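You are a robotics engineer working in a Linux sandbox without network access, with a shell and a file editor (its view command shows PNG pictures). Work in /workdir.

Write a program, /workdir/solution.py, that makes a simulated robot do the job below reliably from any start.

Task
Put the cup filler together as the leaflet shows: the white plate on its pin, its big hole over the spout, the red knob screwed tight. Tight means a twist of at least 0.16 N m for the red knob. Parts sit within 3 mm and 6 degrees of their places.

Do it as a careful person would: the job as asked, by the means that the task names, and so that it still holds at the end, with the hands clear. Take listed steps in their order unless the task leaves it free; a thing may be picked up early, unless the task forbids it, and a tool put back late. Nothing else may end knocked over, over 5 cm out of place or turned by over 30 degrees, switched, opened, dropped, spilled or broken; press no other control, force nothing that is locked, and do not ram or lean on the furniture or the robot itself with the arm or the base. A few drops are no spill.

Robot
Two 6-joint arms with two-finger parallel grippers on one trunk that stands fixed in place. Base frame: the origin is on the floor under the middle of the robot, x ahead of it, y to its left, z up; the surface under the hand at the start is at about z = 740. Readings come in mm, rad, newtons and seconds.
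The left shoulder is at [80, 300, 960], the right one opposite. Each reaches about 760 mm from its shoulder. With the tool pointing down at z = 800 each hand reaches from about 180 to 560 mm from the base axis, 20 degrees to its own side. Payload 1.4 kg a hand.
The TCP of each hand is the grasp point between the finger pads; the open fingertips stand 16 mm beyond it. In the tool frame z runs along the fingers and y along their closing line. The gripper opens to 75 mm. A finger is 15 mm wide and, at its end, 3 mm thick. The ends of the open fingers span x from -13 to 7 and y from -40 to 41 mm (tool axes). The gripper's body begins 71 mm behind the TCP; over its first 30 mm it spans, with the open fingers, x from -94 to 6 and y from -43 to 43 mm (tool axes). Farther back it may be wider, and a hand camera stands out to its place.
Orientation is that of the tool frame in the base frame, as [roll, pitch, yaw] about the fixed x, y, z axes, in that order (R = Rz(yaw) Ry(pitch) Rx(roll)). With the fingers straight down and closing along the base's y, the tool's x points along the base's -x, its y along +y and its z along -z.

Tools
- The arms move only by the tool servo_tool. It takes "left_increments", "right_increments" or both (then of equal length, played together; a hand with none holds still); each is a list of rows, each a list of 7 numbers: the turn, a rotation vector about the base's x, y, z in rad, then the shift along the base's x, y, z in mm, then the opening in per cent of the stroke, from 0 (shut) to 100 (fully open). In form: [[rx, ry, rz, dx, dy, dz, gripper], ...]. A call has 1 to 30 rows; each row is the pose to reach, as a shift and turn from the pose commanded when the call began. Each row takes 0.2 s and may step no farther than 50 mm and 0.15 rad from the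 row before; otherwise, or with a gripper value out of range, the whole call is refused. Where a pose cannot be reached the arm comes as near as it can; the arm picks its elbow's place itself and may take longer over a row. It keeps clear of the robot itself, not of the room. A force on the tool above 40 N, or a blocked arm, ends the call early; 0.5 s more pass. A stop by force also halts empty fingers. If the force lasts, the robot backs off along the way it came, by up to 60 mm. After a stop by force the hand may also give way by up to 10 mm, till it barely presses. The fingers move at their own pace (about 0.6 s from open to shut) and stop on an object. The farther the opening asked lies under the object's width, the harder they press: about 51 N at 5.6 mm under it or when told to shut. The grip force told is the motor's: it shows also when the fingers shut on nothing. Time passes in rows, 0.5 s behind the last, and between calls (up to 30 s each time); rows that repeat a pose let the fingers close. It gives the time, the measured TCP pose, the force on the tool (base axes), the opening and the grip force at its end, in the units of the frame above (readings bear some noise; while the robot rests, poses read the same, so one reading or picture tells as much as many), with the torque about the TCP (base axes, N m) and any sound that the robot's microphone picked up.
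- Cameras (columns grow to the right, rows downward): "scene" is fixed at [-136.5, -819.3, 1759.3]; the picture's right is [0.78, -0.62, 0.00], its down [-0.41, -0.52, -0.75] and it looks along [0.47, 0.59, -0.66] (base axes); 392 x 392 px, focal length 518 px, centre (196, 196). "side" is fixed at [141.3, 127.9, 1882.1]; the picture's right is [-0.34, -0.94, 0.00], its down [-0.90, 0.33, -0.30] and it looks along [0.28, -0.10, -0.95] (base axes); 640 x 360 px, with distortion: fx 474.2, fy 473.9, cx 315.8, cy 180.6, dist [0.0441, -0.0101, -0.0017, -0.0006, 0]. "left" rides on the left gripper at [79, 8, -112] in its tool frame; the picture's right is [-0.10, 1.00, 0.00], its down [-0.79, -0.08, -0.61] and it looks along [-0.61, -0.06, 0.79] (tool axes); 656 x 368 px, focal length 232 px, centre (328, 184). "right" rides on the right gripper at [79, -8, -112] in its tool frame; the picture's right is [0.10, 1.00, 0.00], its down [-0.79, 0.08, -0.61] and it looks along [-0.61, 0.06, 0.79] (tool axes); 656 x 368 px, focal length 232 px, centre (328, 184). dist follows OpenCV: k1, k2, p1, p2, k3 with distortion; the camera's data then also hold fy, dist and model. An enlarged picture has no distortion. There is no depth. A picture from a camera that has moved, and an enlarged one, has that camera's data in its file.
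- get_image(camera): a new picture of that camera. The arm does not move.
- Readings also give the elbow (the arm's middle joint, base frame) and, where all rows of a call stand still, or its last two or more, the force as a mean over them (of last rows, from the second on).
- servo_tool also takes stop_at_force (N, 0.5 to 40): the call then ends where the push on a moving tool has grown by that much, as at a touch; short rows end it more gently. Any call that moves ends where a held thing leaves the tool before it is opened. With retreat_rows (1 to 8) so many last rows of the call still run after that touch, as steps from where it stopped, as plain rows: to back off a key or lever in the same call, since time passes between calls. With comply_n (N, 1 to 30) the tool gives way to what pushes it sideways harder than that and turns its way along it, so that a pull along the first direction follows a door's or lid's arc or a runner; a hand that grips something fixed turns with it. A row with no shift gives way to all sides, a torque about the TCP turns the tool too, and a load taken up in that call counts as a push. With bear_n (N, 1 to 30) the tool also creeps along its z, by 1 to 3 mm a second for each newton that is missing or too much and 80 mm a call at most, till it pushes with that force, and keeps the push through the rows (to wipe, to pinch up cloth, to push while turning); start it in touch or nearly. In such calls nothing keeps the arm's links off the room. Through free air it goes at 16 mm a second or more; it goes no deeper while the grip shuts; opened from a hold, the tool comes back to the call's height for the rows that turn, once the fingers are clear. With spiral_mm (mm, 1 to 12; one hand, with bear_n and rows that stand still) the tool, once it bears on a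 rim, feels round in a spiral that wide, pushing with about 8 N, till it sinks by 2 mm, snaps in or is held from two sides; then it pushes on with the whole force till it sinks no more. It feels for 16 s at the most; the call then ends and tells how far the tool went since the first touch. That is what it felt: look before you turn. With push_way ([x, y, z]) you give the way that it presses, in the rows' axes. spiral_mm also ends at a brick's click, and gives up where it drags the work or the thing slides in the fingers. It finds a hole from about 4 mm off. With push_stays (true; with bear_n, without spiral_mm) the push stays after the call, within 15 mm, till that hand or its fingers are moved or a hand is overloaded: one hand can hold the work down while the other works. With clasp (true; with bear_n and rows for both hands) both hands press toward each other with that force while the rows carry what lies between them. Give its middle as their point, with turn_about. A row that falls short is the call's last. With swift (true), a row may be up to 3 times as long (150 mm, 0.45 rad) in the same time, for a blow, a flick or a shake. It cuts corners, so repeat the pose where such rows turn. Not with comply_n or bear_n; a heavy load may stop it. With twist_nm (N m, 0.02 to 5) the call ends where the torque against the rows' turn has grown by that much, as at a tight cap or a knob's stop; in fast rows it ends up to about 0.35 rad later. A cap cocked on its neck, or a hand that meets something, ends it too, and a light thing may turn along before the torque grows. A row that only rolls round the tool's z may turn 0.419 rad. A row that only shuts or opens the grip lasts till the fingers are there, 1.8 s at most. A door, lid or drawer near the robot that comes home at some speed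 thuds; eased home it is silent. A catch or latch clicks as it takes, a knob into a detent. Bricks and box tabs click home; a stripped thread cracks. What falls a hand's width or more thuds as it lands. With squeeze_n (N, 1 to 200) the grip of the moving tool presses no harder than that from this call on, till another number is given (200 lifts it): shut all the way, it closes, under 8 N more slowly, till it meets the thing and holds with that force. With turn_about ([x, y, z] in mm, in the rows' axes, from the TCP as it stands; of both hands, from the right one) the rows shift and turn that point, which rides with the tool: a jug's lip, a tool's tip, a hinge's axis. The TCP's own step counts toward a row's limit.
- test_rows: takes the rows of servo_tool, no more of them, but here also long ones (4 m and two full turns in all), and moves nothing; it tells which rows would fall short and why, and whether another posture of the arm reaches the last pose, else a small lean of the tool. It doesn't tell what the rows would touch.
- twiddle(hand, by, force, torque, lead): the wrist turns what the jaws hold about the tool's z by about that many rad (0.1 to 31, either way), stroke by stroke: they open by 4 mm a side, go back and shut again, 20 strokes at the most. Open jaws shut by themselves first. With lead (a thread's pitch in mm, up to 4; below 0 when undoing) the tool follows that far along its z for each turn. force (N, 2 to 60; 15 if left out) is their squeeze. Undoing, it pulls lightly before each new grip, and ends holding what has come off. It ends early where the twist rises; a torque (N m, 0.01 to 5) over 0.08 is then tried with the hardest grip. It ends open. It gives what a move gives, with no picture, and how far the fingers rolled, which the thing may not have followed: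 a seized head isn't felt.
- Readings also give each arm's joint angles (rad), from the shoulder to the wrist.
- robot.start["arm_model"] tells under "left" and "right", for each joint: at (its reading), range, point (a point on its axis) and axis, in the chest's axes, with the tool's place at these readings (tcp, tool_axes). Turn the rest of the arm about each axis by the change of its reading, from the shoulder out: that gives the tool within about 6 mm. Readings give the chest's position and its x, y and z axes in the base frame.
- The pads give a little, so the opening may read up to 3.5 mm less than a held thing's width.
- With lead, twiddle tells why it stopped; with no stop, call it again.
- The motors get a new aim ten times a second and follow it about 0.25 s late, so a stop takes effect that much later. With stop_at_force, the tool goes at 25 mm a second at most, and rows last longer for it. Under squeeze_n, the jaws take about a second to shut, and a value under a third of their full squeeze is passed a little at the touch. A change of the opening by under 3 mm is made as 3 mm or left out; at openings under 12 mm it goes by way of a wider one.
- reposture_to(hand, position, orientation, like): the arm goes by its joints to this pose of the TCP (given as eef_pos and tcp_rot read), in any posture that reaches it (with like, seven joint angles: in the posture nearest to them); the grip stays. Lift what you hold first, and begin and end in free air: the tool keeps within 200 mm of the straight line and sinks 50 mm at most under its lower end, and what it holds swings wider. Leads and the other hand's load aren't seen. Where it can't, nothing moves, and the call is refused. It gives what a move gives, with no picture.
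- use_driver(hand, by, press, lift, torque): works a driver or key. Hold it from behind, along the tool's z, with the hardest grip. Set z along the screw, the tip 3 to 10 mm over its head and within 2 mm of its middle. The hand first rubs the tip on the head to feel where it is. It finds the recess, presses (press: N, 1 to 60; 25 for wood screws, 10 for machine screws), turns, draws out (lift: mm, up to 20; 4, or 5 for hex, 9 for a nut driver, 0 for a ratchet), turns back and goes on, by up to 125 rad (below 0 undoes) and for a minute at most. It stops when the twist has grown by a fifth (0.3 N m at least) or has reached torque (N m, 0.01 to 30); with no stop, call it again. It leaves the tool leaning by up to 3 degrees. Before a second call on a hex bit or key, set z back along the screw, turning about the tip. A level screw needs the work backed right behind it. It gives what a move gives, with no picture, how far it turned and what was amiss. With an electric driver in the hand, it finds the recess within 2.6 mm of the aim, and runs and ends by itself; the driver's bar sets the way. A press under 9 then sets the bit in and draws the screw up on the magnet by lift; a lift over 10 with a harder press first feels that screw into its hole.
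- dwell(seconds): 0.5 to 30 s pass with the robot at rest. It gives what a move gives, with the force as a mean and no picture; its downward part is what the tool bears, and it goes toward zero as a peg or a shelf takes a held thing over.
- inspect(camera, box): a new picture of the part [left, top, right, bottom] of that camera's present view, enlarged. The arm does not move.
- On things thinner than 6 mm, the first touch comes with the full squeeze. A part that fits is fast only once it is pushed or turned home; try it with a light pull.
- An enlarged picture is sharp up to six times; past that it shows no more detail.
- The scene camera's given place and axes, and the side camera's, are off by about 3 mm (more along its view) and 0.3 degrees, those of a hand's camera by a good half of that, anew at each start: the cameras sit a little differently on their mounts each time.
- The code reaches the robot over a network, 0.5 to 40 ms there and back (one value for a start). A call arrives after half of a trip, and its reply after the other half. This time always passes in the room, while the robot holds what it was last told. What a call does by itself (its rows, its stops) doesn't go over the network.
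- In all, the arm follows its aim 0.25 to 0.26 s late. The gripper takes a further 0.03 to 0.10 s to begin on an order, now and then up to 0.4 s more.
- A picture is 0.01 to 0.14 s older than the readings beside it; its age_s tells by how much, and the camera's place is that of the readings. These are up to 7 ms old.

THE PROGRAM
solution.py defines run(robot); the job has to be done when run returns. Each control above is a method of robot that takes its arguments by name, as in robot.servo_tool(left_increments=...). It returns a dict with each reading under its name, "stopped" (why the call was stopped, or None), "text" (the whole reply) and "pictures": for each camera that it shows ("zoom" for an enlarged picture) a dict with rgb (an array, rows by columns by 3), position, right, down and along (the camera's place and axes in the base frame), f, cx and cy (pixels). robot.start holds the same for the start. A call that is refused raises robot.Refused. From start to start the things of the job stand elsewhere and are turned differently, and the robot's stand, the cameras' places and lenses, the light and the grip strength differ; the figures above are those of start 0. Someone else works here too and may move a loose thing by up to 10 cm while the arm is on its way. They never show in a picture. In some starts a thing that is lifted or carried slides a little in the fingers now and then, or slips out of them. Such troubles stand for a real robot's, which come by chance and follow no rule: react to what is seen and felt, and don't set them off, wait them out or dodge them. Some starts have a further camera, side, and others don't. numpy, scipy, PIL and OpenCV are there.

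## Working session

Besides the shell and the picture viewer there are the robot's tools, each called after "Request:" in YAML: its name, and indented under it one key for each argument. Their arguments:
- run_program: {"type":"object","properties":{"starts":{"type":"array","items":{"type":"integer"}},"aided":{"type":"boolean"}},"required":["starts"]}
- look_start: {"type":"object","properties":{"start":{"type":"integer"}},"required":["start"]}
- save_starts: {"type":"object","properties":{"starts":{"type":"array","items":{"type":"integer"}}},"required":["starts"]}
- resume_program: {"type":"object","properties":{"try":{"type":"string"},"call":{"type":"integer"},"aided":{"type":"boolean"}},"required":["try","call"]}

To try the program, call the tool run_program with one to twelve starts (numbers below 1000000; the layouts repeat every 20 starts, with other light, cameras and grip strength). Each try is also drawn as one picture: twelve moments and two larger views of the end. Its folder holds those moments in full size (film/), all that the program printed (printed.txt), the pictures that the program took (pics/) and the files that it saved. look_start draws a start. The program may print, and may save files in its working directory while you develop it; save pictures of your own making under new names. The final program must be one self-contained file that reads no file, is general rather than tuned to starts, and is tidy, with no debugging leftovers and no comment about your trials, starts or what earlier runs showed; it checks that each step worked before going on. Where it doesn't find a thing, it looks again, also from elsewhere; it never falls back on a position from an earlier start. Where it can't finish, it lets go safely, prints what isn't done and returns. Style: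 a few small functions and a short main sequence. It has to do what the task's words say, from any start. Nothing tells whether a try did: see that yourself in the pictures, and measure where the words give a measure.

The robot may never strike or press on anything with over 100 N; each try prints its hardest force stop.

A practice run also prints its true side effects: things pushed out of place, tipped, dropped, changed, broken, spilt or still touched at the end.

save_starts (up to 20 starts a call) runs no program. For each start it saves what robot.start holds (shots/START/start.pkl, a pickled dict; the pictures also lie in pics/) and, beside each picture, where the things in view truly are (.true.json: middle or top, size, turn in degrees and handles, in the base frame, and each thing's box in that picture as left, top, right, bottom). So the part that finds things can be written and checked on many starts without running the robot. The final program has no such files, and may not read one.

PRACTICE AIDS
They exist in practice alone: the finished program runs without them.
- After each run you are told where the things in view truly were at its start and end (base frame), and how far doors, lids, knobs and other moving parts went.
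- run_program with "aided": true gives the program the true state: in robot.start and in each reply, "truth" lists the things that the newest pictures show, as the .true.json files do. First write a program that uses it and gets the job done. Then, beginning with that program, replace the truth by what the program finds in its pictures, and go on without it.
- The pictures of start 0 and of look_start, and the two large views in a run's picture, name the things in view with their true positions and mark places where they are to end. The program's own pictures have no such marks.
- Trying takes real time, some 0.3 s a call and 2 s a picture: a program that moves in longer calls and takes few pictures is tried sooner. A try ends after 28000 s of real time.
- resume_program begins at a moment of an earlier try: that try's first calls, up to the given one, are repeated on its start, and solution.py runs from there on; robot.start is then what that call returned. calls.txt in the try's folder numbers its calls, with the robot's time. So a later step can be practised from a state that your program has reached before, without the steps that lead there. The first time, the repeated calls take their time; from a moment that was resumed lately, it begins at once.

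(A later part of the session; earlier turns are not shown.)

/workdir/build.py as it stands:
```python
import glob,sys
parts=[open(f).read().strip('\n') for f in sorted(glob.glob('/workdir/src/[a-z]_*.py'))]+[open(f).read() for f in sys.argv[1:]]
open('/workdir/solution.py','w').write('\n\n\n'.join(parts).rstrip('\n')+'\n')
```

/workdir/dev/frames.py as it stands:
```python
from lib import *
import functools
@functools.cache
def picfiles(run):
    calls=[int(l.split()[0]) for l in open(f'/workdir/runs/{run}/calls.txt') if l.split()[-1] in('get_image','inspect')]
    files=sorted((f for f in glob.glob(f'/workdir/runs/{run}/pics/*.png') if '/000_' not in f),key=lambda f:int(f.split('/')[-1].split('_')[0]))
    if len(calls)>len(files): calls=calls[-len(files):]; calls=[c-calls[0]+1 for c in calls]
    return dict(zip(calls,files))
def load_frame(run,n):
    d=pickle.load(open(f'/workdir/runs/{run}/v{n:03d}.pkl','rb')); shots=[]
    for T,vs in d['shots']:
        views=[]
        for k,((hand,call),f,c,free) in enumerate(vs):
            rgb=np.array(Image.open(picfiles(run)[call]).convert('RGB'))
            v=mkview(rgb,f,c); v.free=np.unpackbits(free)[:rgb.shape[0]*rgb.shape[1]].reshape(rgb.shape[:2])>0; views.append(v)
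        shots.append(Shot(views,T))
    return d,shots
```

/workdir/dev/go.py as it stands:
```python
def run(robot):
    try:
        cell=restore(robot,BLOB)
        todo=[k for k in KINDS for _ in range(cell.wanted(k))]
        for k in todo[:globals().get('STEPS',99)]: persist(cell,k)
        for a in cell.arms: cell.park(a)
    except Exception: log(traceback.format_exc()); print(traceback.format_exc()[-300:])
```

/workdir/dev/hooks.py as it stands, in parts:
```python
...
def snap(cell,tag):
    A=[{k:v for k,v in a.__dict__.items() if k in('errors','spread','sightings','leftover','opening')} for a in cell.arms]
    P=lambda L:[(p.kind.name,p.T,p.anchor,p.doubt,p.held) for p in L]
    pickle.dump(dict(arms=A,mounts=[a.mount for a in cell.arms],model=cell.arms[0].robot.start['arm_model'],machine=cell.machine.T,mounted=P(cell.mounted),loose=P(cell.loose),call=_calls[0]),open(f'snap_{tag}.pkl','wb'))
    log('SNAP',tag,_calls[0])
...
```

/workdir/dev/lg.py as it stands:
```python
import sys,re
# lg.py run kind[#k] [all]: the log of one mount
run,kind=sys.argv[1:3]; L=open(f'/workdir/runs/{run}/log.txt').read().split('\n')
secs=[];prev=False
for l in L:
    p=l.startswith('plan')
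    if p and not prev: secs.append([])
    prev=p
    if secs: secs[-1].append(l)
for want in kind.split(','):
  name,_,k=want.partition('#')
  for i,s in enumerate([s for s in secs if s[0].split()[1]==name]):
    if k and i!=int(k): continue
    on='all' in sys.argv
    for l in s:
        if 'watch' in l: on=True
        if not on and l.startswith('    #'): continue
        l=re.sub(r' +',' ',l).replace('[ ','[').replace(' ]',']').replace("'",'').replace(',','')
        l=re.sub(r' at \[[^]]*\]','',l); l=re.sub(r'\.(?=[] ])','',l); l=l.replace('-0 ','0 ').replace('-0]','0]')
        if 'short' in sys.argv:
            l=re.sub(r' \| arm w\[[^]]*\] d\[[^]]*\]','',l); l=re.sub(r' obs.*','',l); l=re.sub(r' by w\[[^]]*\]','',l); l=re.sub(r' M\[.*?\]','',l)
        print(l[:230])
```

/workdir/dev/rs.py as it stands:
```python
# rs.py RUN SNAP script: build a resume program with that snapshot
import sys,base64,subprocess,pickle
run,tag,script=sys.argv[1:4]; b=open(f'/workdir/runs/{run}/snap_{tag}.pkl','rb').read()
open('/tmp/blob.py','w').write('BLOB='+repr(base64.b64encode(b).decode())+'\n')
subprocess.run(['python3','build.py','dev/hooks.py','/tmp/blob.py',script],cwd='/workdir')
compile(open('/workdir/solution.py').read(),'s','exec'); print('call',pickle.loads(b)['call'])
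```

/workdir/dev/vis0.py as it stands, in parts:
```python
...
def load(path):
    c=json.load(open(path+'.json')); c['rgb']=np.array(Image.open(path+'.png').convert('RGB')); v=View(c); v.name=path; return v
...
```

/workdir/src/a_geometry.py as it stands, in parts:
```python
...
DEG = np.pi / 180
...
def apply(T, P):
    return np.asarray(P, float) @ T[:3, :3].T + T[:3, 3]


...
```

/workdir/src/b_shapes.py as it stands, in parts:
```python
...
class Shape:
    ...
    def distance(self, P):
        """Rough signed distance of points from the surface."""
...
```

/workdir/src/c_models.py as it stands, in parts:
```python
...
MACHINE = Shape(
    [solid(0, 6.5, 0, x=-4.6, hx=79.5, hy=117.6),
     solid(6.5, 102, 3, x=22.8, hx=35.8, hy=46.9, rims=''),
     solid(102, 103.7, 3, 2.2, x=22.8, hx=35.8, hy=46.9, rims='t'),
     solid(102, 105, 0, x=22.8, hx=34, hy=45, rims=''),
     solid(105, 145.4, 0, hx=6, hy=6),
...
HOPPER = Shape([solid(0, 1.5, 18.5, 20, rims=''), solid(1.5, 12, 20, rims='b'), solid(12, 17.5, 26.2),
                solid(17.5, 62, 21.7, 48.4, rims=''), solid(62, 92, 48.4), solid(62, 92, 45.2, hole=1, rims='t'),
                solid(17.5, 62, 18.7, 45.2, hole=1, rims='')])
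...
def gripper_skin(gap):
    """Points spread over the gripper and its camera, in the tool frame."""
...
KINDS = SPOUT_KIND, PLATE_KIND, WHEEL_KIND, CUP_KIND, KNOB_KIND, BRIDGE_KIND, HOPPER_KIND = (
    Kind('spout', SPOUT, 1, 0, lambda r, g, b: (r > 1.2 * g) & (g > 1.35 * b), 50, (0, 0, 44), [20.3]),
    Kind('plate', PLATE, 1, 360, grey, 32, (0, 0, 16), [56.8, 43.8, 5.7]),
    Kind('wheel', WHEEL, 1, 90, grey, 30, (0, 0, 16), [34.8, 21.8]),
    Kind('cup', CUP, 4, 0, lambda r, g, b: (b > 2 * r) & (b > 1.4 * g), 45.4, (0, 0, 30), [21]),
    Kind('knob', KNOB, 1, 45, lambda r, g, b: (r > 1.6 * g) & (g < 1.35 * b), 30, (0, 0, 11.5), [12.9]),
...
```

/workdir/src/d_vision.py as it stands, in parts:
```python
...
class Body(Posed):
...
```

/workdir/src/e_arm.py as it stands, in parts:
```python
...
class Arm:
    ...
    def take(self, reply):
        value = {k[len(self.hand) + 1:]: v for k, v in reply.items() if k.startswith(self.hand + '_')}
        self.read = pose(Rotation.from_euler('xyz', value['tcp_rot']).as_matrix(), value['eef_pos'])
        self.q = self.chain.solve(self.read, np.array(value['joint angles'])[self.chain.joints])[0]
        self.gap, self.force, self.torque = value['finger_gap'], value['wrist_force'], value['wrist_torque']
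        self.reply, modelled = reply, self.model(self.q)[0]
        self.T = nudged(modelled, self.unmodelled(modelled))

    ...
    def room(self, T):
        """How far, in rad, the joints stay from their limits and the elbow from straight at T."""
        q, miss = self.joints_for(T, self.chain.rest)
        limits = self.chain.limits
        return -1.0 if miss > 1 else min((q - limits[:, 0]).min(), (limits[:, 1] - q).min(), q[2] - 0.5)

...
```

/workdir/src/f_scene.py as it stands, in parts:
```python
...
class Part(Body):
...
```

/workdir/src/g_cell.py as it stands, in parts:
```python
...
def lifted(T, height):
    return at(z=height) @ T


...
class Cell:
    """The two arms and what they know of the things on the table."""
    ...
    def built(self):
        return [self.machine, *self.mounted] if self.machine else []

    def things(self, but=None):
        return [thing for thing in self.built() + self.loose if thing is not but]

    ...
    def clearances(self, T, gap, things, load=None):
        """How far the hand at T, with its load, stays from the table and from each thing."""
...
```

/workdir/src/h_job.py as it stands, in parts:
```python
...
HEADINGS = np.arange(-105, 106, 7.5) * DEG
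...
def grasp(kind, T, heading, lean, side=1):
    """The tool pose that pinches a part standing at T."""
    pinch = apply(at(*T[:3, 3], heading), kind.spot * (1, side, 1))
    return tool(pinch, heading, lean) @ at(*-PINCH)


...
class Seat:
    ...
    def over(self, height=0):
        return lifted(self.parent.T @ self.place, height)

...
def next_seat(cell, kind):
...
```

```bash
cd /workdir && cat dev/lib.py; cat dev/t13.py; ls runs/016_start1/snap*; grep -h "plan hopper" runs/012_start*/log.txt; python3 - <<'EOF'
import pickle,glob,json
for s in range(20):
    f=glob.glob(f'/workdir/shots/{s}/**/*scene*.true.json',recursive=True)
    if not f: continue
    d=json.load(open(f[0])); d=d if isinstance(d,list) else d.get('things',d)
    print(s,[(t['name'].split()[-1][:4],*map(int,t['centre'][:2])) for t in d if any(k in t['name'] for k in('hopper','bridge','knob','plate','wheel','spout'))])
EOF
```

```text
import glob,pickle,json,time,sys
for f in sorted(glob.glob('/workdir/src/[a-z]_*.py')): exec(compile(open(f).read(),f,'exec'))
from PIL import Image
np.set_printoptions(precision=2,suppress=True,linewidth=170)
def overlay(shot,view,bodies,others=(),scale=1,text=''):
    im=cv2.resize(view.rgb,None,fx=scale,fy=scale,interpolation=cv2.INTER_CUBIC)
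    c,_=cv2.findContours((~view.free).astype(np.uint8),cv2.RETR_LIST,cv2.CHAIN_APPROX_SIMPLE)
    cv2.polylines(im,[(k*scale).astype(np.int32) for k in c],True,(255,255,0),1)
    for b in bodies:
        t=Track(b,shot,view,[*bodies,*others])
        if not len(t.P): continue
        t.search(2); g,w,_,_=t.misfit(1.6)
        for p,k in zip(t.origin,w): cv2.circle(im,tuple(((p+.5)*scale*8-4).astype(int)),8,(0,255,0) if k>.3 else(255,0,255),-1,cv2.LINE_AA,3)
    cv2.putText(im,text,(5,14),0,.45,(255,0,0),1,cv2.LINE_AA)
    return im
def grid(ims,out='/workdir/pics/m.png',n=3):
    h=max(i.shape[0] for i in ims);w=max(i.shape[1] for i in ims)
    W=np.zeros((h*((len(ims)+n-1)//n),w*n,3),np.uint8)
    for i,m in enumerate(ims): W[i//n*h:i//n*h+m.shape[0],i%n*w:i%n*w+m.shape[1]]=m
    Image.fromarray(W).save(out)
def readpose(o,h): return pose(Rotation.from_euler('xyz',o[h+'_tcp_rot']).as_matrix(),o[h+'_eef_pos'])
def mkview(rgb,f,c): return View(dict(rgb=rgb,f=f,cx=c[0]+.5,cy=c[1]+.5,right=[1,0,0],down=[0,1,0],along=[0,0,1],position=[0,0,0]))
def fakearm(h,s=0):
    class R: start=pickle.load(open(f'/workdir/shots/{s}/start.pkl','rb'))
    return Arm(R,h)
from frames import *
ims=[]
for n in (9,11,13):
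    d,sh=load_frame('013_start1',n); B=[Body(MACHINE if k=='machine' else next(q.shape for q in KINDS if q.name==k),T) for k,T in d['bodies']]
    for s in sh:
        im=overlay(s,s.views[1],B[-1:],B,scale=3); c=(s.views[1].pixels(apply(inv(s.T),B[-1].pivot))*3).astype(int)
        ims.append(im[max(c[1]-260,0):c[1]+260,c[0]-300:c[0]+300][::-1,::-1])
grid(ims[::2]+ims[1::2],n=3)
runs/016_start1/snap_2.pkl
runs/016_start1/snap_214.pkl
runs/016_start1/snap_277.pkl
runs/016_start1/snap_301.pkl
runs/016_start1/snap_325.pkl
runs/016_start1/snap_349.pkl
runs/016_start1/snap_373.pkl
runs/016_start1/snap_397.pkl
plan hopper [ 693.2 -351. ] cost 52 right lean 60 head 15 15 1.1s
plan hopper [ 652.  -364.9] cost 52 right lean 60 head 23 23 1.2s
plan hopper [ 625.6 -389.2] cost 52 right lean 60 head 8 8 1.0s
plan hopper [ 663.1 -364.6] cost 52 right lean 60 head 15 15 1.0s
plan hopper [767.8  94.8] none
plan hopper [ 694.3 -384.1] cost 52 right lean 60 head 15 15 1.1s
0 [('spou', 453, 249), ('plat', 600, 279), ('whee', 559, -193), ('brid', 549, 451), ('hopp', 614, -349), ('knob', 353, 178)]
1 [('spou', 415, 204), ('plat', 592, 246), ('whee', 611, -173), ('brid', 459, 454), ('hopp', 702, -365), ('knob', 326, 279)]
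2 [('spou', 396, 156), ('plat', 589, 257), ('whee', 589, -157), ('brid', 525, 465), ('hopp', 635, -348), ('knob', 408, 246)]
3 [('spou', 366, 201), ('plat', 573, 275), ('whee', 600, -207), ('brid', 538, 427), ('hopp', 656, -370), ('knob', 415, 327)]
4 [('spou', 383, 107), ('plat', 571, 284), ('whee', 603, -168), ('brid', 511, 462), ('hopp', 674, -350), ('knob', 367, 267)]
5 [('spou', 363, 127), ('plat', 586, 264), ('whee', 584, -185), ('brid', 480, 433), ('hopp', 650, -364), ('knob', 467, 221)]
6 [('spou', 433, 243), ('plat', 577, 268), ('whee', 575, -191), ('brid', 628, 449), ('hopp', 652, -357), ('knob', 437, 311)]
7 [('spou', 312, 179), ('plat', 584, 271), ('whee', 585, -189), ('brid', 543, 432), ('hopp', 686, -373), ('knob', 337, 277)]
8 [('spou', 375, 242), ('plat', 683, 285), ('whee', 561, -200), ('brid', 562, 427), ('hopp', 662, -378), ('knob', 570, 257)]
9 [('spou', 391, 157), ('plat', 578, 290), ('whee', 580, -189), ('brid', 463, 428), ('hopp', 655, -351), ('knob', 446, 290)]
10 [('spou', 367, 173), ('plat', 572, 260), ('whee', 562, -196), ('brid', 453, 456), ('hopp', 755, -239), ('knob', 344, 285)]
11 [('spou', 373, 226), ('plat', 590, 258), ('whee', 578, -166), ('brid', 467, 420), ('hopp', 684, -349), ('knob', 386, 308)]
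12 [('spou', 385, 218), ('plat', 588, 247), ('whee', 582, -199), ('brid', 484, 464), ('hopp', 689, -378), ('knob', 469, 192)]
13 [('spou', 412, 241), ('plat', 601, 246), ('whee', 557, -205), ('brid', 660, 427), ('hopp', 714, -346), ('knob', 323, 194)]
14 [('spou', 407, 228), ('plat', 583, 280), ('whee', 571, -177), ('brid', 479, 449), ('hopp', 642, -345), ('knob', 394, 314)]
15 [('spou', 339, 157), ('plat', 587, 235), ('whee', 607, -173), ('brid', 513, 440), ('hopp', 649, -332), ('knob', 377, 241)]
16 [('spou', 404, 130), ('plat', 578, 246), ('whee', 653, -203), ('brid', 478, 433), ('hopp', 654, -358), ('knob', 418, 316)]
17 [('spou', 350, 130), ('plat', 576, 242), ('whee', 626, -174), ('brid', 425, 427), ('hopp', 693, -354), ('knob', 399, 225)]
18 [('spou', 407, 214), ('plat', 563, 289), ('whee', 569, -178), ('brid', 434, 424), ('hopp', 703, -370), ('knob', 438, 300)]
19 [('spou', 355, 108), ('plat', 582, 286), ('whee', 668, -191), ('brid', 502, 434), ('hopp', 673, -355), ('knob', 383, 286)]
```

```bash
cd /workdir && cat >> dev/lib.py <<'EOF'
def fakecell(run,tag):
    d=pickle.load(open(f'/workdir/runs/{run}/snap_{tag}.pkl','rb'))
    class R: start=dict(pickle.load(open('/workdir/shots/0/start.pkl','rb')),arm_model=d['model'])
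    cell=Cell(R)
    for a,s,m in zip(cell.arms,d['arms'],d['mounts']): a.__dict__.update(s); a.mount=m; a.take(R.start)
    cell.machine=Body(MACHINE,d['machine']) if d['machine'] is not None else None
    for L,ps in((cell.mounted,d['mounted']),(cell.loose,d['loose'])):
        for n,T,an,do,he in ps:
            p=Part(next(k for k in KINDS if k.name==n),T); p.anchor,p.doubt,p.held=an,do,he; L.append(p)
    return cell
EOF
sed -i "s/machine=cell.machine.T,/machine=cell.machine and cell.machine.T,/" dev/hooks.py
cat > dev/t14.py <<'EOF'
from lib import *
cell=fakecell('016_start1',277); p=cell.loose[0]; k=p.kind; arm=cell.arms[1]; seat=next_seat(cell,k).over()
for lean in (50,55,60,65,70):
  for side in(1,-1):
    T=grasp(k,p.T,0,lean*DEG,side); d=p.shape.distance(apply(inv(p.T)@T,gripper_skin(k.width+10))).min()
    tk=[(round(h/DEG),round(min(arm.room(T),arm.room(lifted(T,70))),2),round(float(cell.clearances(T,k.width+19,cell.things(p)).min()))) for h in HEADINGS[10:22:2] for T in [grasp(k,p.T,h,lean*DEG,side)]]
    pl=[(round(h/DEG),round(min(arm.room(T),arm.room(lifted(T,32))),2),round(float(cell.clearances(T,k.width+8,cell.built()).min()))) for h in HEADINGS[12:24:2] for T in [grasp(k,seat,h,lean*DEG,side)]]
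    print(lean,side,round(float(d),1),str(tk).replace('np.float64',''),'\n       ',str(pl).replace('np.float64',''))
EOF
cd dev && python3 t14.py
```

```text
50 1 0.6 [(-30, -1.0, 70), (-15, (-0.11), 70), (0, (0.26), 70), (15, (0.32), 70), (30, (0.19), 70), (45, -1.0, 70)] 
        [(-15, -1.0, 57), (0, -1.0, 54), (15, -1.0, 54), (30, (-0.02), 54), (45, (0.2), 54), (60, (0.16), 54)]
50 -1 0.6 [(-30, (0.31), 70), (-15, (0.27), 70), (0, (-0.03), 70), (15, -1.0, 70), (30, -1.0, 70), (45, -1.0, 70)] 
        [(-15, -1.0, 54), (0, (0.13), 55), (15, (0.21), 57), (30, (0.05), 60), (45, -1.0, 56), (60, -1.0, 56)]
55 1 0.6 [(-30, -1.0, 57), (-15, (0.32), 57), (0, (0.5), 57), (15, (0.54), 57), (30, (0.43), 57), (45, (0.0), 57)] 
        [(-15, -1.0, 57), (0, -1.0, 54), (15, (0.02), 54), (30, (0.38), 54), (45, (0.49), 54), (60, (0.45), 54)]
55 -1 0.6 [(-30, (0.53), 57), (-15, (0.51), 57), (0, (0.35), 57), (15, -1.0, 57), (30, -1.0, 57), (45, -1.0, 57)] 
        [(-15, (0.14), 54), (0, (0.43), 55), (15, (0.49), 57), (30, (0.41), 59), (45, (0.13), 47), (60, -1.0, 43)]
60 1 0.5 [(-30, (0.19), 44), (-15, (0.53), 44), (0, (0.68), 44), (15, (0.7), 44), (30, (0.6), 44), (45, (0.28), 44)] 
        [(-15, -1.0, 45), (0, -1.0, 45), (15, (0.38), 45), (30, (0.6), 45), (45, (0.68), 45), (60, (0.65), 46)]
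60 -1 0.5 [(-30, (0.69), 44), (-15, (0.68), 44), (0, (0.55), 44), (15, (0.24), 44), (30, -1.0, 44), (45, -1.0, 44)] 
        [(-15, (0.4), 45), (0, (0.63), 45), (15, (0.69), 45), (30, (0.63), 46), (45, (0.43), 45), (60, (-0.24), 32)]
65 1 0.6 [(-30, (0.41), 31), (-15, (0.68), 31), (0, (0.81), 31), (15, (0.83), 31), (30, (0.73), 31), (45, (0.46), 31)] 
        [(-15, -1.0, 33), (0, (0.18), 33), (15, (0.58), 33), (30, (0.77), 32), (45, (0.84), 35), (60, (0.81), 37)]
65 -1 0.6 [(-30, (0.82), 31), (-15, (0.81), 31), (0, (0.7), 31), (15, (0.44), 31), (30, -1.0, 31), (45, -1.0, 31)] 
        [(-15, (0.59), 32), (0, (0.79), 33), (15, (0.84), 34), (30, (0.79), 37), (45, (0.63), 37), (60, (0.28), 27)]
70 1 0.1 [(-30, (0.56), 19), (-15, (0.8), 19), (0, (0.92), 19), (15, (0.93), 19), (30, (0.84), 19), (45, (0.57), 19)] 
        [(-15, -1.0, 30), (0, (0.42), 20), (15, (0.74), 20), (30, (0.91), 20), (45, (0.97), 31), (60, (0.94), 33)]
70 -1 0.1 [(-30, (0.92), 19), (-15, (0.92), 19), (0, (0.81), 19), (15, (0.59), 19), (30, (0.09), 19), (45, -1.0, 19)] 
        [(-15, (0.68), 20), (0, (0.92), 20), (15, (0.97), 32), (30, (0.93), 33), (45, (0.78), 34), (60, (0.5), 21)]
```

```bash
cd /workdir && sed -i "s/solid(62, 92, 45.2, hole=1, rims='t')/solid(62, 92, 45.2, hole=3, rims='t')/" src/c_models.py && cd dev && python3 t14.py | grep -v '^  ' | cut -c1-12; cd .. && python3 dev/rs.py 016_start1 277 dev/go.py
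```

```text
50 1 1.7 [(-
50 -1 1.7 [(
55 1 2.3 [(-
55 -1 2.3 [(
60 1 1.6 [(-
60 -1 1.6 [(
65 1 0.6 [(-
65 -1 0.6 [(
70 1 0.1 [(-
70 -1 0.1 [(
call 277
```

Request:
resume_program:
  try: "016_start1"
  call: 750

```text
start 1: the program ran to its end; ended at 925 s after 67 calls; force stops 0; side effects: none; picture: runs/017_start1/film.png
truly, at the start (base frame, mm): orange spout middle [415.0, 204.0, 768.0], turned -60.0 degrees; white slide plate middle [592.0, 246.0, 751.0], turned -102.0 degrees; cup wheel middle [611.0, -173.0, 751.0], turned -79.0 degrees; blue dosing cup middle [397.0, -33.0, 758.0], turned -79.0 degrees; blue dosing cup middle [370.0, -204.0, 758.0], turned -110.0 degrees; blue dosing cup middle [477.0, -214.0, 758.0], turned -80.0 degrees; blue dosing cup middle [552.0, -330.0, 758.0], turned -75.0 degrees; black bridge middle [459.0, 454.0, 752.0], turned 24.0 degrees; steel hopper middle [702.0, -365.0, 786.0], turned -88.0 degrees; red knob middle [326.0, 279.0, 750.0], turned -107.0 degrees; blue clamp frame middle [555.0, -540.0, 758.0], turned -90.0 degrees; thumb nut middle [455.0, -580.0, 746.0], turned -90.0 degrees; frame rest middle [555.0, -540.0, 748.0], turned -90.0 degrees
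truly, at the end (base frame, mm): orange spout middle [482.0, 39.0, 814.0], turned -61.0 degrees; white slide plate middle [531.0, 40.0, 856.0], turned -90.0 degrees; cup wheel middle [530.0, 40.0, 878.0], turned -89.0 degrees; blue dosing cup middle [577.0, 41.0, 870.0], turned -78.0 degrees; blue dosing cup middle [481.0, 38.0, 870.0], turned -109.0 degrees; blue dosing cup middle [530.0, -9.0, 870.0], turned -79.0 degrees; blue dosing cup middle [528.0, 88.0, 870.0], turned -75.0 degrees; black bridge middle [579.0, 40.0, 891.0], turned -90.0 degrees; steel hopper middle [580.0, 40.0, 936.0], turned -91.0 degrees; red knob middle [530.0, 40.0, 899.0], turned -160.0 degrees; thumb nut middle [455.0, -580.0, 746.0], turned -90.0 degrees; blue clamp frame middle [555.0, -540.0, 758.0], turned -90.0 degrees; frame rest middle [555.0, -540.0, 748.0], turned -90.0 degrees
```

```bash
cd /workdir && python3 dev/lg.py 017_start1 hopper short | head -24; python3 build.py dev/hooks.py
```

```text
plan hopper [693.2 -351] cost 45 right lean 55 head 0 0 6.1s
 relook v001 True 0.74/406 part w[0 0 0] d[-7.3 -5.1 0] arm w[0.7 -0.2 0] d[0 0 3.4]
 relook v002 True 0.68/507 part w[0 0 0] d[0 -0.8 0] arm w[0.2 -0.1 0] d[0 0 -0.7]
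 relook v003 True 0.70/397 part w[0 0 0] d[-0.3 -0.3 0] arm w[0 -0.1 0] d[0 0 0.4]
 relook v004 True 0.68/357 part w[0 0 0] d[0.3 0.2 0] arm w[0 0.1 0] d[0 0 -0.9]
 watch v005 m0.56/759 cams [0.75 0.69] OFF w[1.4 0.2 0] d[-1.8 1.9 28] slip w[2.5 0.1 0] d[0.8 5.3 0.6]
 #25 r n4 d[1.3 0.2 -10.9] lag [0.6 -0.8 -0.7] F[1.5 1.6 -1.4] gap 5.5 el 1.00 
 watch v006 m0.56/777 cams [0.73 0.68] OFF w[0.2 -0.5 0] d[1.7 -2.1 15.3] slip w[0 0 0] d[0 -0.1 0]
 #30 r n3 d[-0.9 1.3 0.5] lag [0.9 -1.3 -1.4] F[2.5 2.4 -0.7] gap 5.5 el 1.00 
 watch v007 m0.56/786 cams [0.74 0.68] OFF w[0.2 -0.5 0] d[1.4 -2.2 14.2] slip w[0.1 -0.1 0] d[0 0 0.1]
 #35 r n3 d[-1.1 2.3 2.1] lag [0.1 1.3 2.2] F[-2.0 -2.0 -2.5] gap 5.5 el 0.98 
 watch v008 m0.55/769 cams [0.72 0.67] OFF w[0.1 -0.8 0] d[1.3 1.1 18.9] slip w[0 0 0] d[0.1 0.1 0]
 #40 r n3 d[-0.3 -1 -2.8] lag [-0.7 -0.4 1.5] F[-1.7 -1.1 -2.1] gap 5.5 el 0.97 
 watch v009 m0.57/780 cams [0.73 0.68] OFF w[0 0 0] d[-2.1 1.4 17.8] slip w[0.1 0 0] d[0 0 0.1]
 #45 r n3 d[1.5 -1.4 -1.8] lag [-1 0.3 -1.8] F[2.7 1.4 -0.4] gap 5.5 el 0.99 
 watch v010 m0.52/783 cams [0.57 0.66] OFF w[-0.2 -0.1 0] d[-1.5 0.5 14.2] slip w[0 0 0] d[0.1 0 0]
 #50 r n5 d[1.3 -0.7 -8.3] lag [1.3 -0.6 2.4] F[-4.2 -2.2 -2.2] gap 5.5 el 1.00 
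 watch v011 m0.60/725 cams [0.77 0.68] OFF w[0.1 0 0] d[0.8 -0.5 8.2] slip w[0.1 -0.1 0] d[-0.1 0 0.1]
 #55 r n5 d[-0.8 0.7 -8.1] lag [1.1 0.3 -0.2] F[2.0 2.2 1.6] gap 5.5 el 1.03 
 watch v012 m0.59/711 cams [0.78 0.68] OFF w[0.2 -0.5 0] d[1.5 -0.2 0] slip w[0.1 -0.1 0] d[0 0.1 0.1]
 #60 r n3 d[0 0 0] lag [2.5 2 2.2] F[-1.6 -0.8 -0.5] gap 16.6 el 1.03 
 #61 r n6 d[-0.2 -0.4 45.1] lag [2.1 0.8 2] F[-2.1 -1.8 -0.6] gap 16.6 el 0.79 
 confirm v013 True m0.64/1070 cams [0.69 0.68]
 #66 l n18 d[-204.1 95.2 -41.1] lag [-0.6 -0.7 -0.8] F[-0.9 -1.0 -0.4] gap 65.9 el 1.87 
```

Request:
run_program:
  starts: [8,9,11,12,13,14,15,16,17,18]

```text
start 8: the program ran to its end; ended at 1002 s after 756 calls; force stops 0; side effects: none; picture: runs/018_start8/film.png
truly, at the start (base frame, mm): orange spout middle [375.0, 242.0, 768.0], turned -106.0 degrees; white slide plate middle [683.0, 285.0, 751.0], turned -91.0 degrees; cup wheel middle [561.0, -200.0, 751.0], turned -95.0 degrees; blue dosing cup middle [334.0, -77.0, 758.0], turned -123.0 degrees; blue dosing cup middle [343.0, -167.0, 758.0], turned -111.0 degrees; blue dosing cup middle [414.0, -309.0, 758.0], turned -76.0 degrees; blue dosing cup middle [556.0, -347.0, 758.0], turned -85.0 degrees; black bridge middle [562.0, 427.0, 752.0], turned 5.0 degrees; steel hopper middle [662.0, -378.0, 786.0], turned -88.0 degrees; red knob middle [570.0, 257.0, 750.0], turned -81.0 degrees; blue clamp frame middle [555.0, -540.0, 758.0], turned -90.0 degrees; thumb nut middle [455.0, -580.0, 746.0], turned -90.0 degrees; frame rest middle [555.0, -540.0, 748.0], turned -90.0 degrees
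truly, at the end (base frame, mm): orange spout middle [481.0, 40.0, 814.0], turned -105.0 degrees; white slide plate middle [530.0, 39.0, 856.0], turned -90.0 degrees; cup wheel middle [530.0, 40.0, 878.0], turned -90.0 degrees; blue dosing cup middle [579.0, 40.0, 870.0], turned -123.0 degrees; blue dosing cup middle [530.0, -7.0, 870.0], turned -107.0 degrees; blue dosing cup middle [482.0, 40.0, 870.0], turned -73.0 degrees; blue dosing cup middle [531.0, 88.0, 870.0], turned -85.0 degrees; black bridge middle [578.0, 40.0, 891.0], turned -90.0 degrees; steel hopper middle [577.0, 41.0, 936.0], turned -82.0 degrees; red knob middle [530.0, 40.0, 899.0], turned -74.0 degrees; thumb nut middle [455.0, -580.0, 746.0], turned -90.0 degrees; blue clamp frame middle [555.0, -540.0, 758.0], turned -90.0 degrees; frame rest middle [555.0, -540.0, 748.0], turned -90.0 degrees
160 the wheel is not in the fingers
193 the wheel is no longer where it was

start 9: the program ran to its end; ended at 874 s after 680 calls; force stops 0; side effects: none; picture: runs/018_start9/film.png
truly, at the start (base frame, mm): orange spout middle [391.0, 157.0, 768.0], turned -92.0 degrees; white slide plate middle [578.0, 290.0, 751.0], turned -90.0 degrees; cup wheel middle [580.0, -189.0, 751.0], turned -84.0 degrees; blue dosing cup middle [450.0, -138.0, 758.0], turned -107.0 degrees; blue dosing cup middle [379.0, -196.0, 758.0], turned -80.0 degrees; blue dosing cup middle [348.0, -292.0, 758.0], turned -83.0 degrees; blue dosing cup middle [449.0, -315.0, 758.0], turned -61.0 degrees; black bridge middle [463.0, 428.0, 752.0], turned 0.0 degrees; steel hopper middle [655.0, -351.0, 786.0], turned -105.0 degrees; red knob middle [446.0, 290.0, 750.0], turned -120.0 degrees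; blue clamp frame middle [555.0, -540.0, 758.0], turned -90.0 degrees; thumb nut middle [455.0, -580.0, 746.0], turned -90.0 degrees; frame rest middle [555.0, -540.0, 748.0], turned -90.0 degrees; cup filler leaflet middle [794.0, 130.0, 873.0], turned -86.0 degrees
truly, at the end (base frame, mm): orange spout middle [482.0, 40.0, 814.0], turned -93.0 degrees; white slide plate middle [529.0, 40.0, 856.0], turned -90.0 degrees; cup wheel middle [530.0, 40.0, 878.0], turned -91.0 degrees; blue dosing cup middle [578.0, 39.0, 870.0], turned -108.0 degrees; blue dosing cup middle [530.0, 89.0, 870.0], turned -80.0 degrees; blue dosing cup middle [529.0, -8.0, 870.0], turned -83.0 degrees; blue dosing cup middle [482.0, 41.0, 870.0], turned -61.0 degrees; black bridge middle [578.0, 41.0, 891.0], turned -90.0 degrees; steel hopper middle [578.0, 41.0, 936.0], turned -100.0 degrees; red knob middle [530.0, 40.0, 899.0], turned -117.0 degrees; thumb nut middle [455.0, -580.0, 746.0], turned -90.0 degrees; blue clamp frame middle [555.0, -540.0, 758.0], turned -90.0 degrees; frame rest middle [555.0, -540.0, 748.0], turned -90.0 degrees

start 11: the program ran to its end; ended at 968 s after 757 calls; force stops 0; side effects: none; picture: runs/018_start11/film.png
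truly, at the start (base frame, mm): orange spout middle [373.0, 226.0, 768.0], turned -74.0 degrees; white slide plate middle [590.0, 258.0, 751.0], turned -88.0 degrees; cup wheel middle [578.0, -166.0, 751.0], turned -82.0 degrees; blue dosing cup middle [364.0, -43.0, 758.0], turned -71.0 degrees; blue dosing cup middle [330.0, -187.0, 758.0], turned -56.0 degrees; blue dosing cup middle [395.0, -282.0, 758.0], turned -77.0 degrees; blue dosing cup middle [522.0, -333.0, 758.0], turned -68.0 degrees; black bridge middle [467.0, 420.0, 752.0], turned -22.0 degrees; steel hopper middle [684.0, -349.0, 786.0], turned -75.0 degrees; red knob middle [386.0, 308.0, 750.0], turned -121.0 degrees; blue clamp frame middle [555.0, -540.0, 758.0], turned -90.0 degrees; thumb nut middle [455.0, -580.0, 746.0], turned -90.0 degrees; frame rest middle [555.0, -540.0, 748.0], turned -90.0 degrees
truly, at the end (base frame, mm): orange spout middle [482.0, 40.0, 814.0], turned -74.0 degrees; white slide plate middle [531.0, 40.0, 856.0], turned -90.0 degrees; cup wheel middle [530.0, 40.0, 878.0], turned -89.0 degrees; blue dosing cup middle [578.0, 41.0, 870.0], turned -70.0 degrees; blue dosing cup middle [531.0, -7.0, 870.0], turned -56.0 degrees; blue dosing cup middle [481.0, 40.0, 870.0], turned -77.0 degrees; blue dosing cup middle [529.0, 89.0, 870.0], turned -68.0 degrees; black bridge middle [578.0, 40.0, 891.0], turned -90.0 degrees; steel hopper middle [578.0, 41.0, 936.0], turned -67.0 degrees; red knob middle [530.0, 40.0, 899.0], turned -119.0 degrees; thumb nut middle [455.0, -580.0, 746.0], turned -90.0 degrees; blue clamp frame middle [555.0, -540.0, 758.0], turned -90.0 degrees; frame rest middle [555.0, -540.0, 748.0], turned -90.0 degrees
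82 the plate is not in the fingers

start 12: the program ran to its end; ended at 948 s after 757 calls; force stops 0; side effects: none; picture: runs/018_start12/film.png
truly, at the start (base frame, mm): orange spout middle [385.0, 218.0, 768.0], turned -76.0 degrees; white slide plate middle [588.0, 247.0, 751.0], turned -92.0 degrees; cup wheel middle [582.0, -199.0, 751.0], turned -97.0 degrees; blue dosing cup middle [313.0, -60.0, 758.0], turned -78.0 degrees; blue dosing cup middle [426.0, -145.0, 758.0], turned -97.0 degrees; blue dosing cup middle [388.0, -286.0, 758.0], turned -97.0 degrees; blue dosing cup middle [515.0, -351.0, 758.0], turned -82.0 degrees; black bridge middle [484.0, 464.0, 752.0], turned -2.0 degrees; steel hopper middle [689.0, -378.0, 786.0], turned -90.0 degrees; red knob middle [469.0, 192.0, 750.0], turned -106.0 degrees; blue clamp frame middle [555.0, -540.0, 758.0], turned -90.0 degrees; thumb nut middle [455.0, -580.0, 746.0], turned -90.0 degrees; frame rest middle [555.0, -540.0, 748.0], turned -90.0 degrees
truly, at the end (base frame, mm): orange spout middle [482.0, 41.0, 814.0], turned -76.0 degrees; white slide plate middle [529.0, 40.0, 856.0], turned -90.0 degrees; cup wheel middle [530.0, 40.0, 878.0], turned -91.0 degrees; blue dosing cup middle [579.0, 40.0, 870.0], turned -79.0 degrees; blue dosing cup middle [529.0, -7.0, 870.0], turned -98.0 degrees; blue dosing cup middle [482.0, 41.0, 870.0], turned -96.0 degrees; blue dosing cup middle [531.0, 88.0, 870.0], turned -83.0 degrees; black bridge middle [578.0, 40.0, 891.0], turned -90.0 degrees; steel hopper middle [579.0, 40.0, 936.0], turned -83.0 degrees; red knob middle [530.0, 40.0, 899.0], turned -35.0 degrees; thumb nut middle [455.0, -580.0, 746.0],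 turned -90.0 degrees; blue clamp frame middle [555.0, -540.0, 758.0], turned -90.0 degrees; frame rest middle [555.0, -540.0, 748.0], turned -90.0 degrees
87 the plate is no longer where it was

start 13: the program ran to its end; ended at 905 s after 711 calls; force stops 0; side effects: none; picture: runs/018_start13/film.png
truly, at the start (base frame, mm): orange spout middle [412.0, 241.0, 768.0], turned -113.0 degrees; white slide plate middle [601.0, 246.0, 751.0], turned -79.0 degrees; cup wheel middle [557.0, -205.0, 751.0], turned -90.0 degrees; blue dosing cup middle [441.0, -101.0, 758.0], turned -93.0 degrees; blue dosing cup middle [361.0, -104.0, 758.0], turned -112.0 degrees; blue dosing cup middle [331.0, -272.0, 758.0], turned -110.0 degrees; blue dosing cup middle [501.0, -347.0, 758.0], turned -101.0 degrees; black bridge middle [660.0, 427.0, 752.0], turned -10.0 degrees; steel hopper middle [714.0, -346.0, 786.0], turned -69.0 degrees; red knob middle [323.0, 194.0, 750.0], turned -107.0 degrees; blue clamp frame middle [555.0, -540.0, 758.0], turned -90.0 degrees; thumb nut middle [455.0, -580.0, 746.0], turned -90.0 degrees; frame rest middle [555.0, -540.0, 748.0], turned -90.0 degrees
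truly, at the end (base frame, mm): orange spout middle [483.0, 40.0, 814.0], turned -112.0 degrees; white slide plate middle [531.0, 41.0, 856.0], turned -90.0 degrees; cup wheel middle [530.0, 40.0, 878.0], turned -90.0 degrees; blue dosing cup middle [531.0, 88.0, 870.0], turned -93.0 degrees; blue dosing cup middle [578.0, 40.0, 870.0], turned -112.0 degrees; blue dosing cup middle [482.0, 40.0, 870.0], turned -110.0 degrees; blue dosing cup middle [531.0, -8.0, 870.0], turned -102.0 degrees; black bridge middle [578.0, 41.0, 891.0], turned -90.0 degrees; steel hopper middle [578.0, 41.0, 936.0], turned -17.0 degrees; red knob middle [530.0, 40.0, 899.0], turned -114.0 degrees; thumb nut middle [455.0, -580.0, 746.0], turned -90.0 degrees; blue clamp frame middle [555.0, -540.0, 758.0], turned -90.0 degrees; frame rest middle [555.0, -540.0, 748.0], turned -90.0 degrees

start 14: the program ran to its end; ended at 900 s after 725 calls; force stops 0; side effects: none; picture: runs/018_start14/film.png
truly, at the start (base frame, mm): orange spout middle [407.0, 228.0, 768.0], turned -97.0 degrees; white slide plate middle [583.0, 280.0, 751.0], turned -89.0 degrees; cup wheel middle [571.0, -177.0, 751.0], turned -77.0 degrees; blue dosing cup middle [416.0, -73.0, 758.0], turned -62.0 degrees; blue dosing cup middle [361.0, -198.0, 758.0], turned -122.0 degrees; blue dosing cup middle [429.0, -301.0, 758.0], turned -97.0 degrees; blue dosing cup middle [520.0, -323.0, 758.0], turned -75.0 degrees; black bridge middle [479.0, 449.0, 752.0], turned 7.0 degrees; steel hopper middle [642.0, -345.0, 786.0], turned -100.0 degrees; red knob middle [394.0, 314.0, 750.0], turned -89.0 degrees; blue clamp frame middle [555.0, -540.0, 758.0], turned -90.0 degrees;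 thumb nut middle [455.0, -580.0, 746.0], turned -90.0 degrees; frame rest middle [555.0, -540.0, 748.0], turned -90.0 degrees
truly, at the end (base frame, mm): orange spout middle [482.0, 40.0, 814.0], turned -97.0 degrees; white slide plate middle [530.0, 41.0, 856.0], turned -90.0 degrees; cup wheel middle [530.0, 40.0, 878.0], turned -90.0 degrees; blue dosing cup middle [578.0, 39.0, 870.0], turned -62.0 degrees; blue dosing cup middle [482.0, 40.0, 870.0], turned -122.0 degrees; blue dosing cup middle [531.0, 88.0, 870.0], turned -98.0 degrees; blue dosing cup middle [531.0, -8.0, 870.0], turned -75.0 degrees; black bridge middle [577.0, 40.0, 891.0], turned -90.0 degrees; steel hopper middle [577.0, 41.0, 936.0], turned -92.0 degrees; red knob middle [530.0, 40.0, 899.0], turned -71.0 degrees; thumb nut middle [455.0, -580.0, 746.0], turned -90.0 degrees; blue clamp frame middle [555.0, -540.0, 758.0], turned -90.0 degrees; frame rest middle [555.0, -540.0, 748.0], turned -90.0 degrees

start 15: the program ran to its end; ended at 855 s after 650 calls; force stops 0; side effects: none; picture: runs/018_start15/film.png
truly, at the start (base frame, mm): orange spout middle [339.0, 157.0, 768.0], turned -88.0 degrees; white slide plate middle [587.0, 235.0, 751.0], turned -66.0 degrees; cup wheel middle [607.0, -173.0, 751.0], turned -79.0 degrees; blue dosing cup middle [432.0, -140.0, 758.0], turned -61.0 degrees; blue dosing cup middle [324.0, -109.0, 758.0], turned -118.0 degrees; blue dosing cup middle [385.0, -235.0, 758.0], turned -69.0 degrees; blue dosing cup middle [469.0, -228.0, 758.0], turned -106.0 degrees; black bridge middle [513.0, 440.0, 752.0], turned -2.0 degrees; steel hopper middle [649.0, -332.0, 786.0], turned -92.0 degrees; red knob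 middle [377.0, 241.0, 750.0], turned -103.0 degrees; blue clamp frame middle [555.0, -540.0, 758.0], turned -90.0 degrees; thumb nut middle [455.0, -580.0, 746.0], turned -90.0 degrees; frame rest middle [555.0, -540.0, 748.0], turned -90.0 degrees
truly, at the end (base frame, mm): orange spout middle [483.0, 39.0, 814.0], turned -88.0 degrees; white slide plate middle [530.0, 40.0, 856.0], turned -90.0 degrees; cup wheel middle [530.0, 40.0, 878.0], turned -90.0 degrees; blue dosing cup middle [530.0, 89.0, 870.0], turned -60.0 degrees; blue dosing cup middle [578.0, 39.0, 870.0], turned -118.0 degrees; blue dosing cup middle [483.0, 41.0, 870.0], turned -69.0 degrees; blue dosing cup middle [531.0, -9.0, 870.0], turned -105.0 degrees; black bridge middle [578.0, 40.0, 891.0], turned -90.0 degrees; steel hopper middle [579.0, 40.0, 936.0], turned -85.0 degrees; red knob middle [530.0, 40.0, 899.0], turned -77.0 degrees; thumb nut middle [455.0, -580.0, 746.0], turned -90.0 degrees; blue clamp frame middle [555.0, -540.0, 758.0], turned -90.0 degrees; frame rest middle [555.0, -540.0, 748.0], turned -90.0 degrees

start 16: the program ran to its end; ended at 953 s after 748 calls; force stops 0; side effects: none; picture: runs/018_start16/film.png
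truly, at the start (base frame, mm): orange spout middle [404.0, 130.0, 768.0], turned -97.0 degrees; white slide plate middle [578.0, 246.0, 751.0], turned -92.0 degrees; cup wheel middle [653.0, -203.0, 751.0], turned -93.0 degrees; blue dosing cup middle [387.0, -28.0, 758.0], turned -56.0 degrees; blue dosing cup middle [307.0, -124.0, 758.0], turned -60.0 degrees; blue dosing cup middle [451.0, -152.0, 758.0], turned -90.0 degrees; blue dosing cup middle [520.0, -376.0, 758.0], turned -94.0 degrees; black bridge middle [478.0, 433.0, 752.0], turned 8.0 degrees; steel hopper middle [654.0, -358.0, 786.0], turned -77.0 degrees; red knob middle [418.0, 316.0, 750.0], turned -51.0 degrees; blue clamp frame middle [555.0, -540.0, 758.0], turned -90.0 degrees; thumb nut middle [455.0, -580.0, 746.0], turned -90.0 degrees; frame rest middle [555.0, -540.0, 748.0], turned -90.0 degrees; cup filler leaflet middle [804.0, 140.0, 873.0], turned -85.0 degrees
truly, at the end (base frame, mm): orange spout middle [482.0, 39.0, 814.0], turned -96.0 degrees; white slide plate middle [531.0, 40.0, 856.0], turned -90.0 degrees; cup wheel middle [530.0, 40.0, 878.0], turned -88.0 degrees; blue dosing cup middle [578.0, 41.0, 870.0], turned -53.0 degrees; blue dosing cup middle [532.0, -8.0, 870.0], turned -59.0 degrees; blue dosing cup middle [529.0, 88.0, 870.0], turned -86.0 degrees; blue dosing cup middle [482.0, 39.0, 870.0], turned -92.0 degrees; black bridge middle [578.0, 40.0, 891.0], turned -90.0 degrees; steel hopper middle [579.0, 41.0, 936.0], turned -65.0 degrees; red knob middle [530.0, 40.0, 899.0], turned -31.0 degrees; thumb nut middle [455.0, -580.0, 746.0], turned -90.0 degrees; blue clamp frame middle [555.0, -540.0, 758.0], turned -90.0 degrees
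28 the spout is no longer where it was

start 17: the program ran to its end; ended at 899 s after 712 calls; force stops 0; side effects: none; picture: runs/018_start17/film.png
truly, at the start (base frame, mm): orange spout middle [350.0, 130.0, 768.0], turned -82.0 degrees; white slide plate middle [576.0, 242.0, 751.0], turned -94.0 degrees; cup wheel middle [626.0, -174.0, 751.0], turned -95.0 degrees; blue dosing cup middle [348.0, -83.0, 758.0], turned -115.0 degrees; blue dosing cup middle [358.0, -202.0, 758.0], turned -82.0 degrees; blue dosing cup middle [431.0, -268.0, 758.0], turned -96.0 degrees; blue dosing cup middle [562.0, -333.0, 758.0], turned -84.0 degrees; black bridge middle [425.0, 427.0, 752.0], turned -7.0 degrees; steel hopper middle [693.0, -354.0, 786.0], turned -65.0 degrees; red knob middle [399.0, 225.0, 750.0], turned -62.0 degrees; blue clamp frame middle [555.0, -540.0, 758.0], turned -90.0 degrees; thumb nut middle [455.0, -580.0, 746.0], turned -90.0 degrees; frame rest middle [555.0, -540.0, 748.0], turned -90.0 degrees
truly, at the end (base frame, mm): orange spout middle [482.0, 39.0, 814.0], turned -83.0 degrees; white slide plate middle [530.0, 40.0, 856.0], turned -90.0 degrees; cup wheel middle [530.0, 40.0, 878.0], turned -90.0 degrees; blue dosing cup middle [579.0, 40.0, 870.0], turned -115.0 degrees; blue dosing cup middle [531.0, -7.0, 870.0], turned -82.0 degrees; blue dosing cup middle [483.0, 40.0, 870.0], turned -96.0 degrees; blue dosing cup middle [530.0, 88.0, 870.0], turned -84.0 degrees; black bridge middle [578.0, 40.0, 891.0], turned -90.0 degrees; steel hopper middle [578.0, 41.0, 936.0], turned -56.0 degrees; red knob middle [530.0, 40.0, 899.0], turned -72.0 degrees; thumb nut middle [455.0, -580.0, 746.0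], turned -90.0 degrees; blue clamp frame middle [555.0, -540.0, 758.0], turned -90.0 degrees; frame rest middle [555.0, -540.0, 748.0], turned -90.0 degrees

start 18: the program ran to its end; ended at 925 s after 752 calls; force stops 0; side effects: none; picture: runs/018_start18/film.png
truly, at the start (base frame, mm): orange spout middle [407.0, 214.0, 768.0], turned -66.0 degrees; white slide plate middle [563.0, 289.0, 751.0], turned -91.0 degrees; cup wheel middle [569.0, -178.0, 751.0], turned -100.0 degrees; blue dosing cup middle [382.0, -72.0, 758.0], turned -116.0 degrees; blue dosing cup middle [406.0, -181.0, 758.0], turned -103.0 degrees; blue dosing cup middle [418.0, -281.0, 758.0], turned -64.0 degrees; blue dosing cup middle [523.0, -315.0, 758.0], turned -118.0 degrees; black bridge middle [434.0, 424.0, 752.0], turned -4.0 degrees; steel hopper middle [703.0, -370.0, 786.0], turned -86.0 degrees; red knob middle [438.0, 300.0, 750.0], turned -112.0 degrees; blue clamp frame middle [555.0, -540.0, 758.0], turned -90.0 degrees; thumb nut middle [455.0, -580.0, 746.0], turned -90.0 degrees; frame rest middle [555.0, -540.0, 748.0], turned -90.0 degrees
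truly, at the end (base frame, mm): orange spout middle [482.0, 39.0, 814.0], turned -67.0 degrees; white slide plate middle [530.0, 40.0, 856.0], turned -90.0 degrees; cup wheel middle [530.0, 40.0, 878.0], turned -1.0 degrees; blue dosing cup middle [578.0, 39.0, 870.0], turned -118.0 degrees; blue dosing cup middle [530.0, -8.0, 870.0], turned -103.0 degrees; blue dosing cup middle [482.0, 40.0, 870.0], turned -64.0 degrees; blue dosing cup middle [531.0, 88.0, 870.0], turned -118.0 degrees; black bridge middle [578.0, 40.0, 891.0], turned -90.0 degrees; steel hopper middle [578.0, 40.0, 936.0], turned -77.0 degrees; red knob middle [530.0, 40.0, 899.0], turned -110.0 degrees; thumb nut middle [455.0, -580.0, 746.0], turned -90.0 degrees; blue clamp frame middle [555.0, -540.0, 758.0], turned -90.0 degrees; frame rest middle [555.0, -540.0, 748.0], turned -90.0 degrees
```

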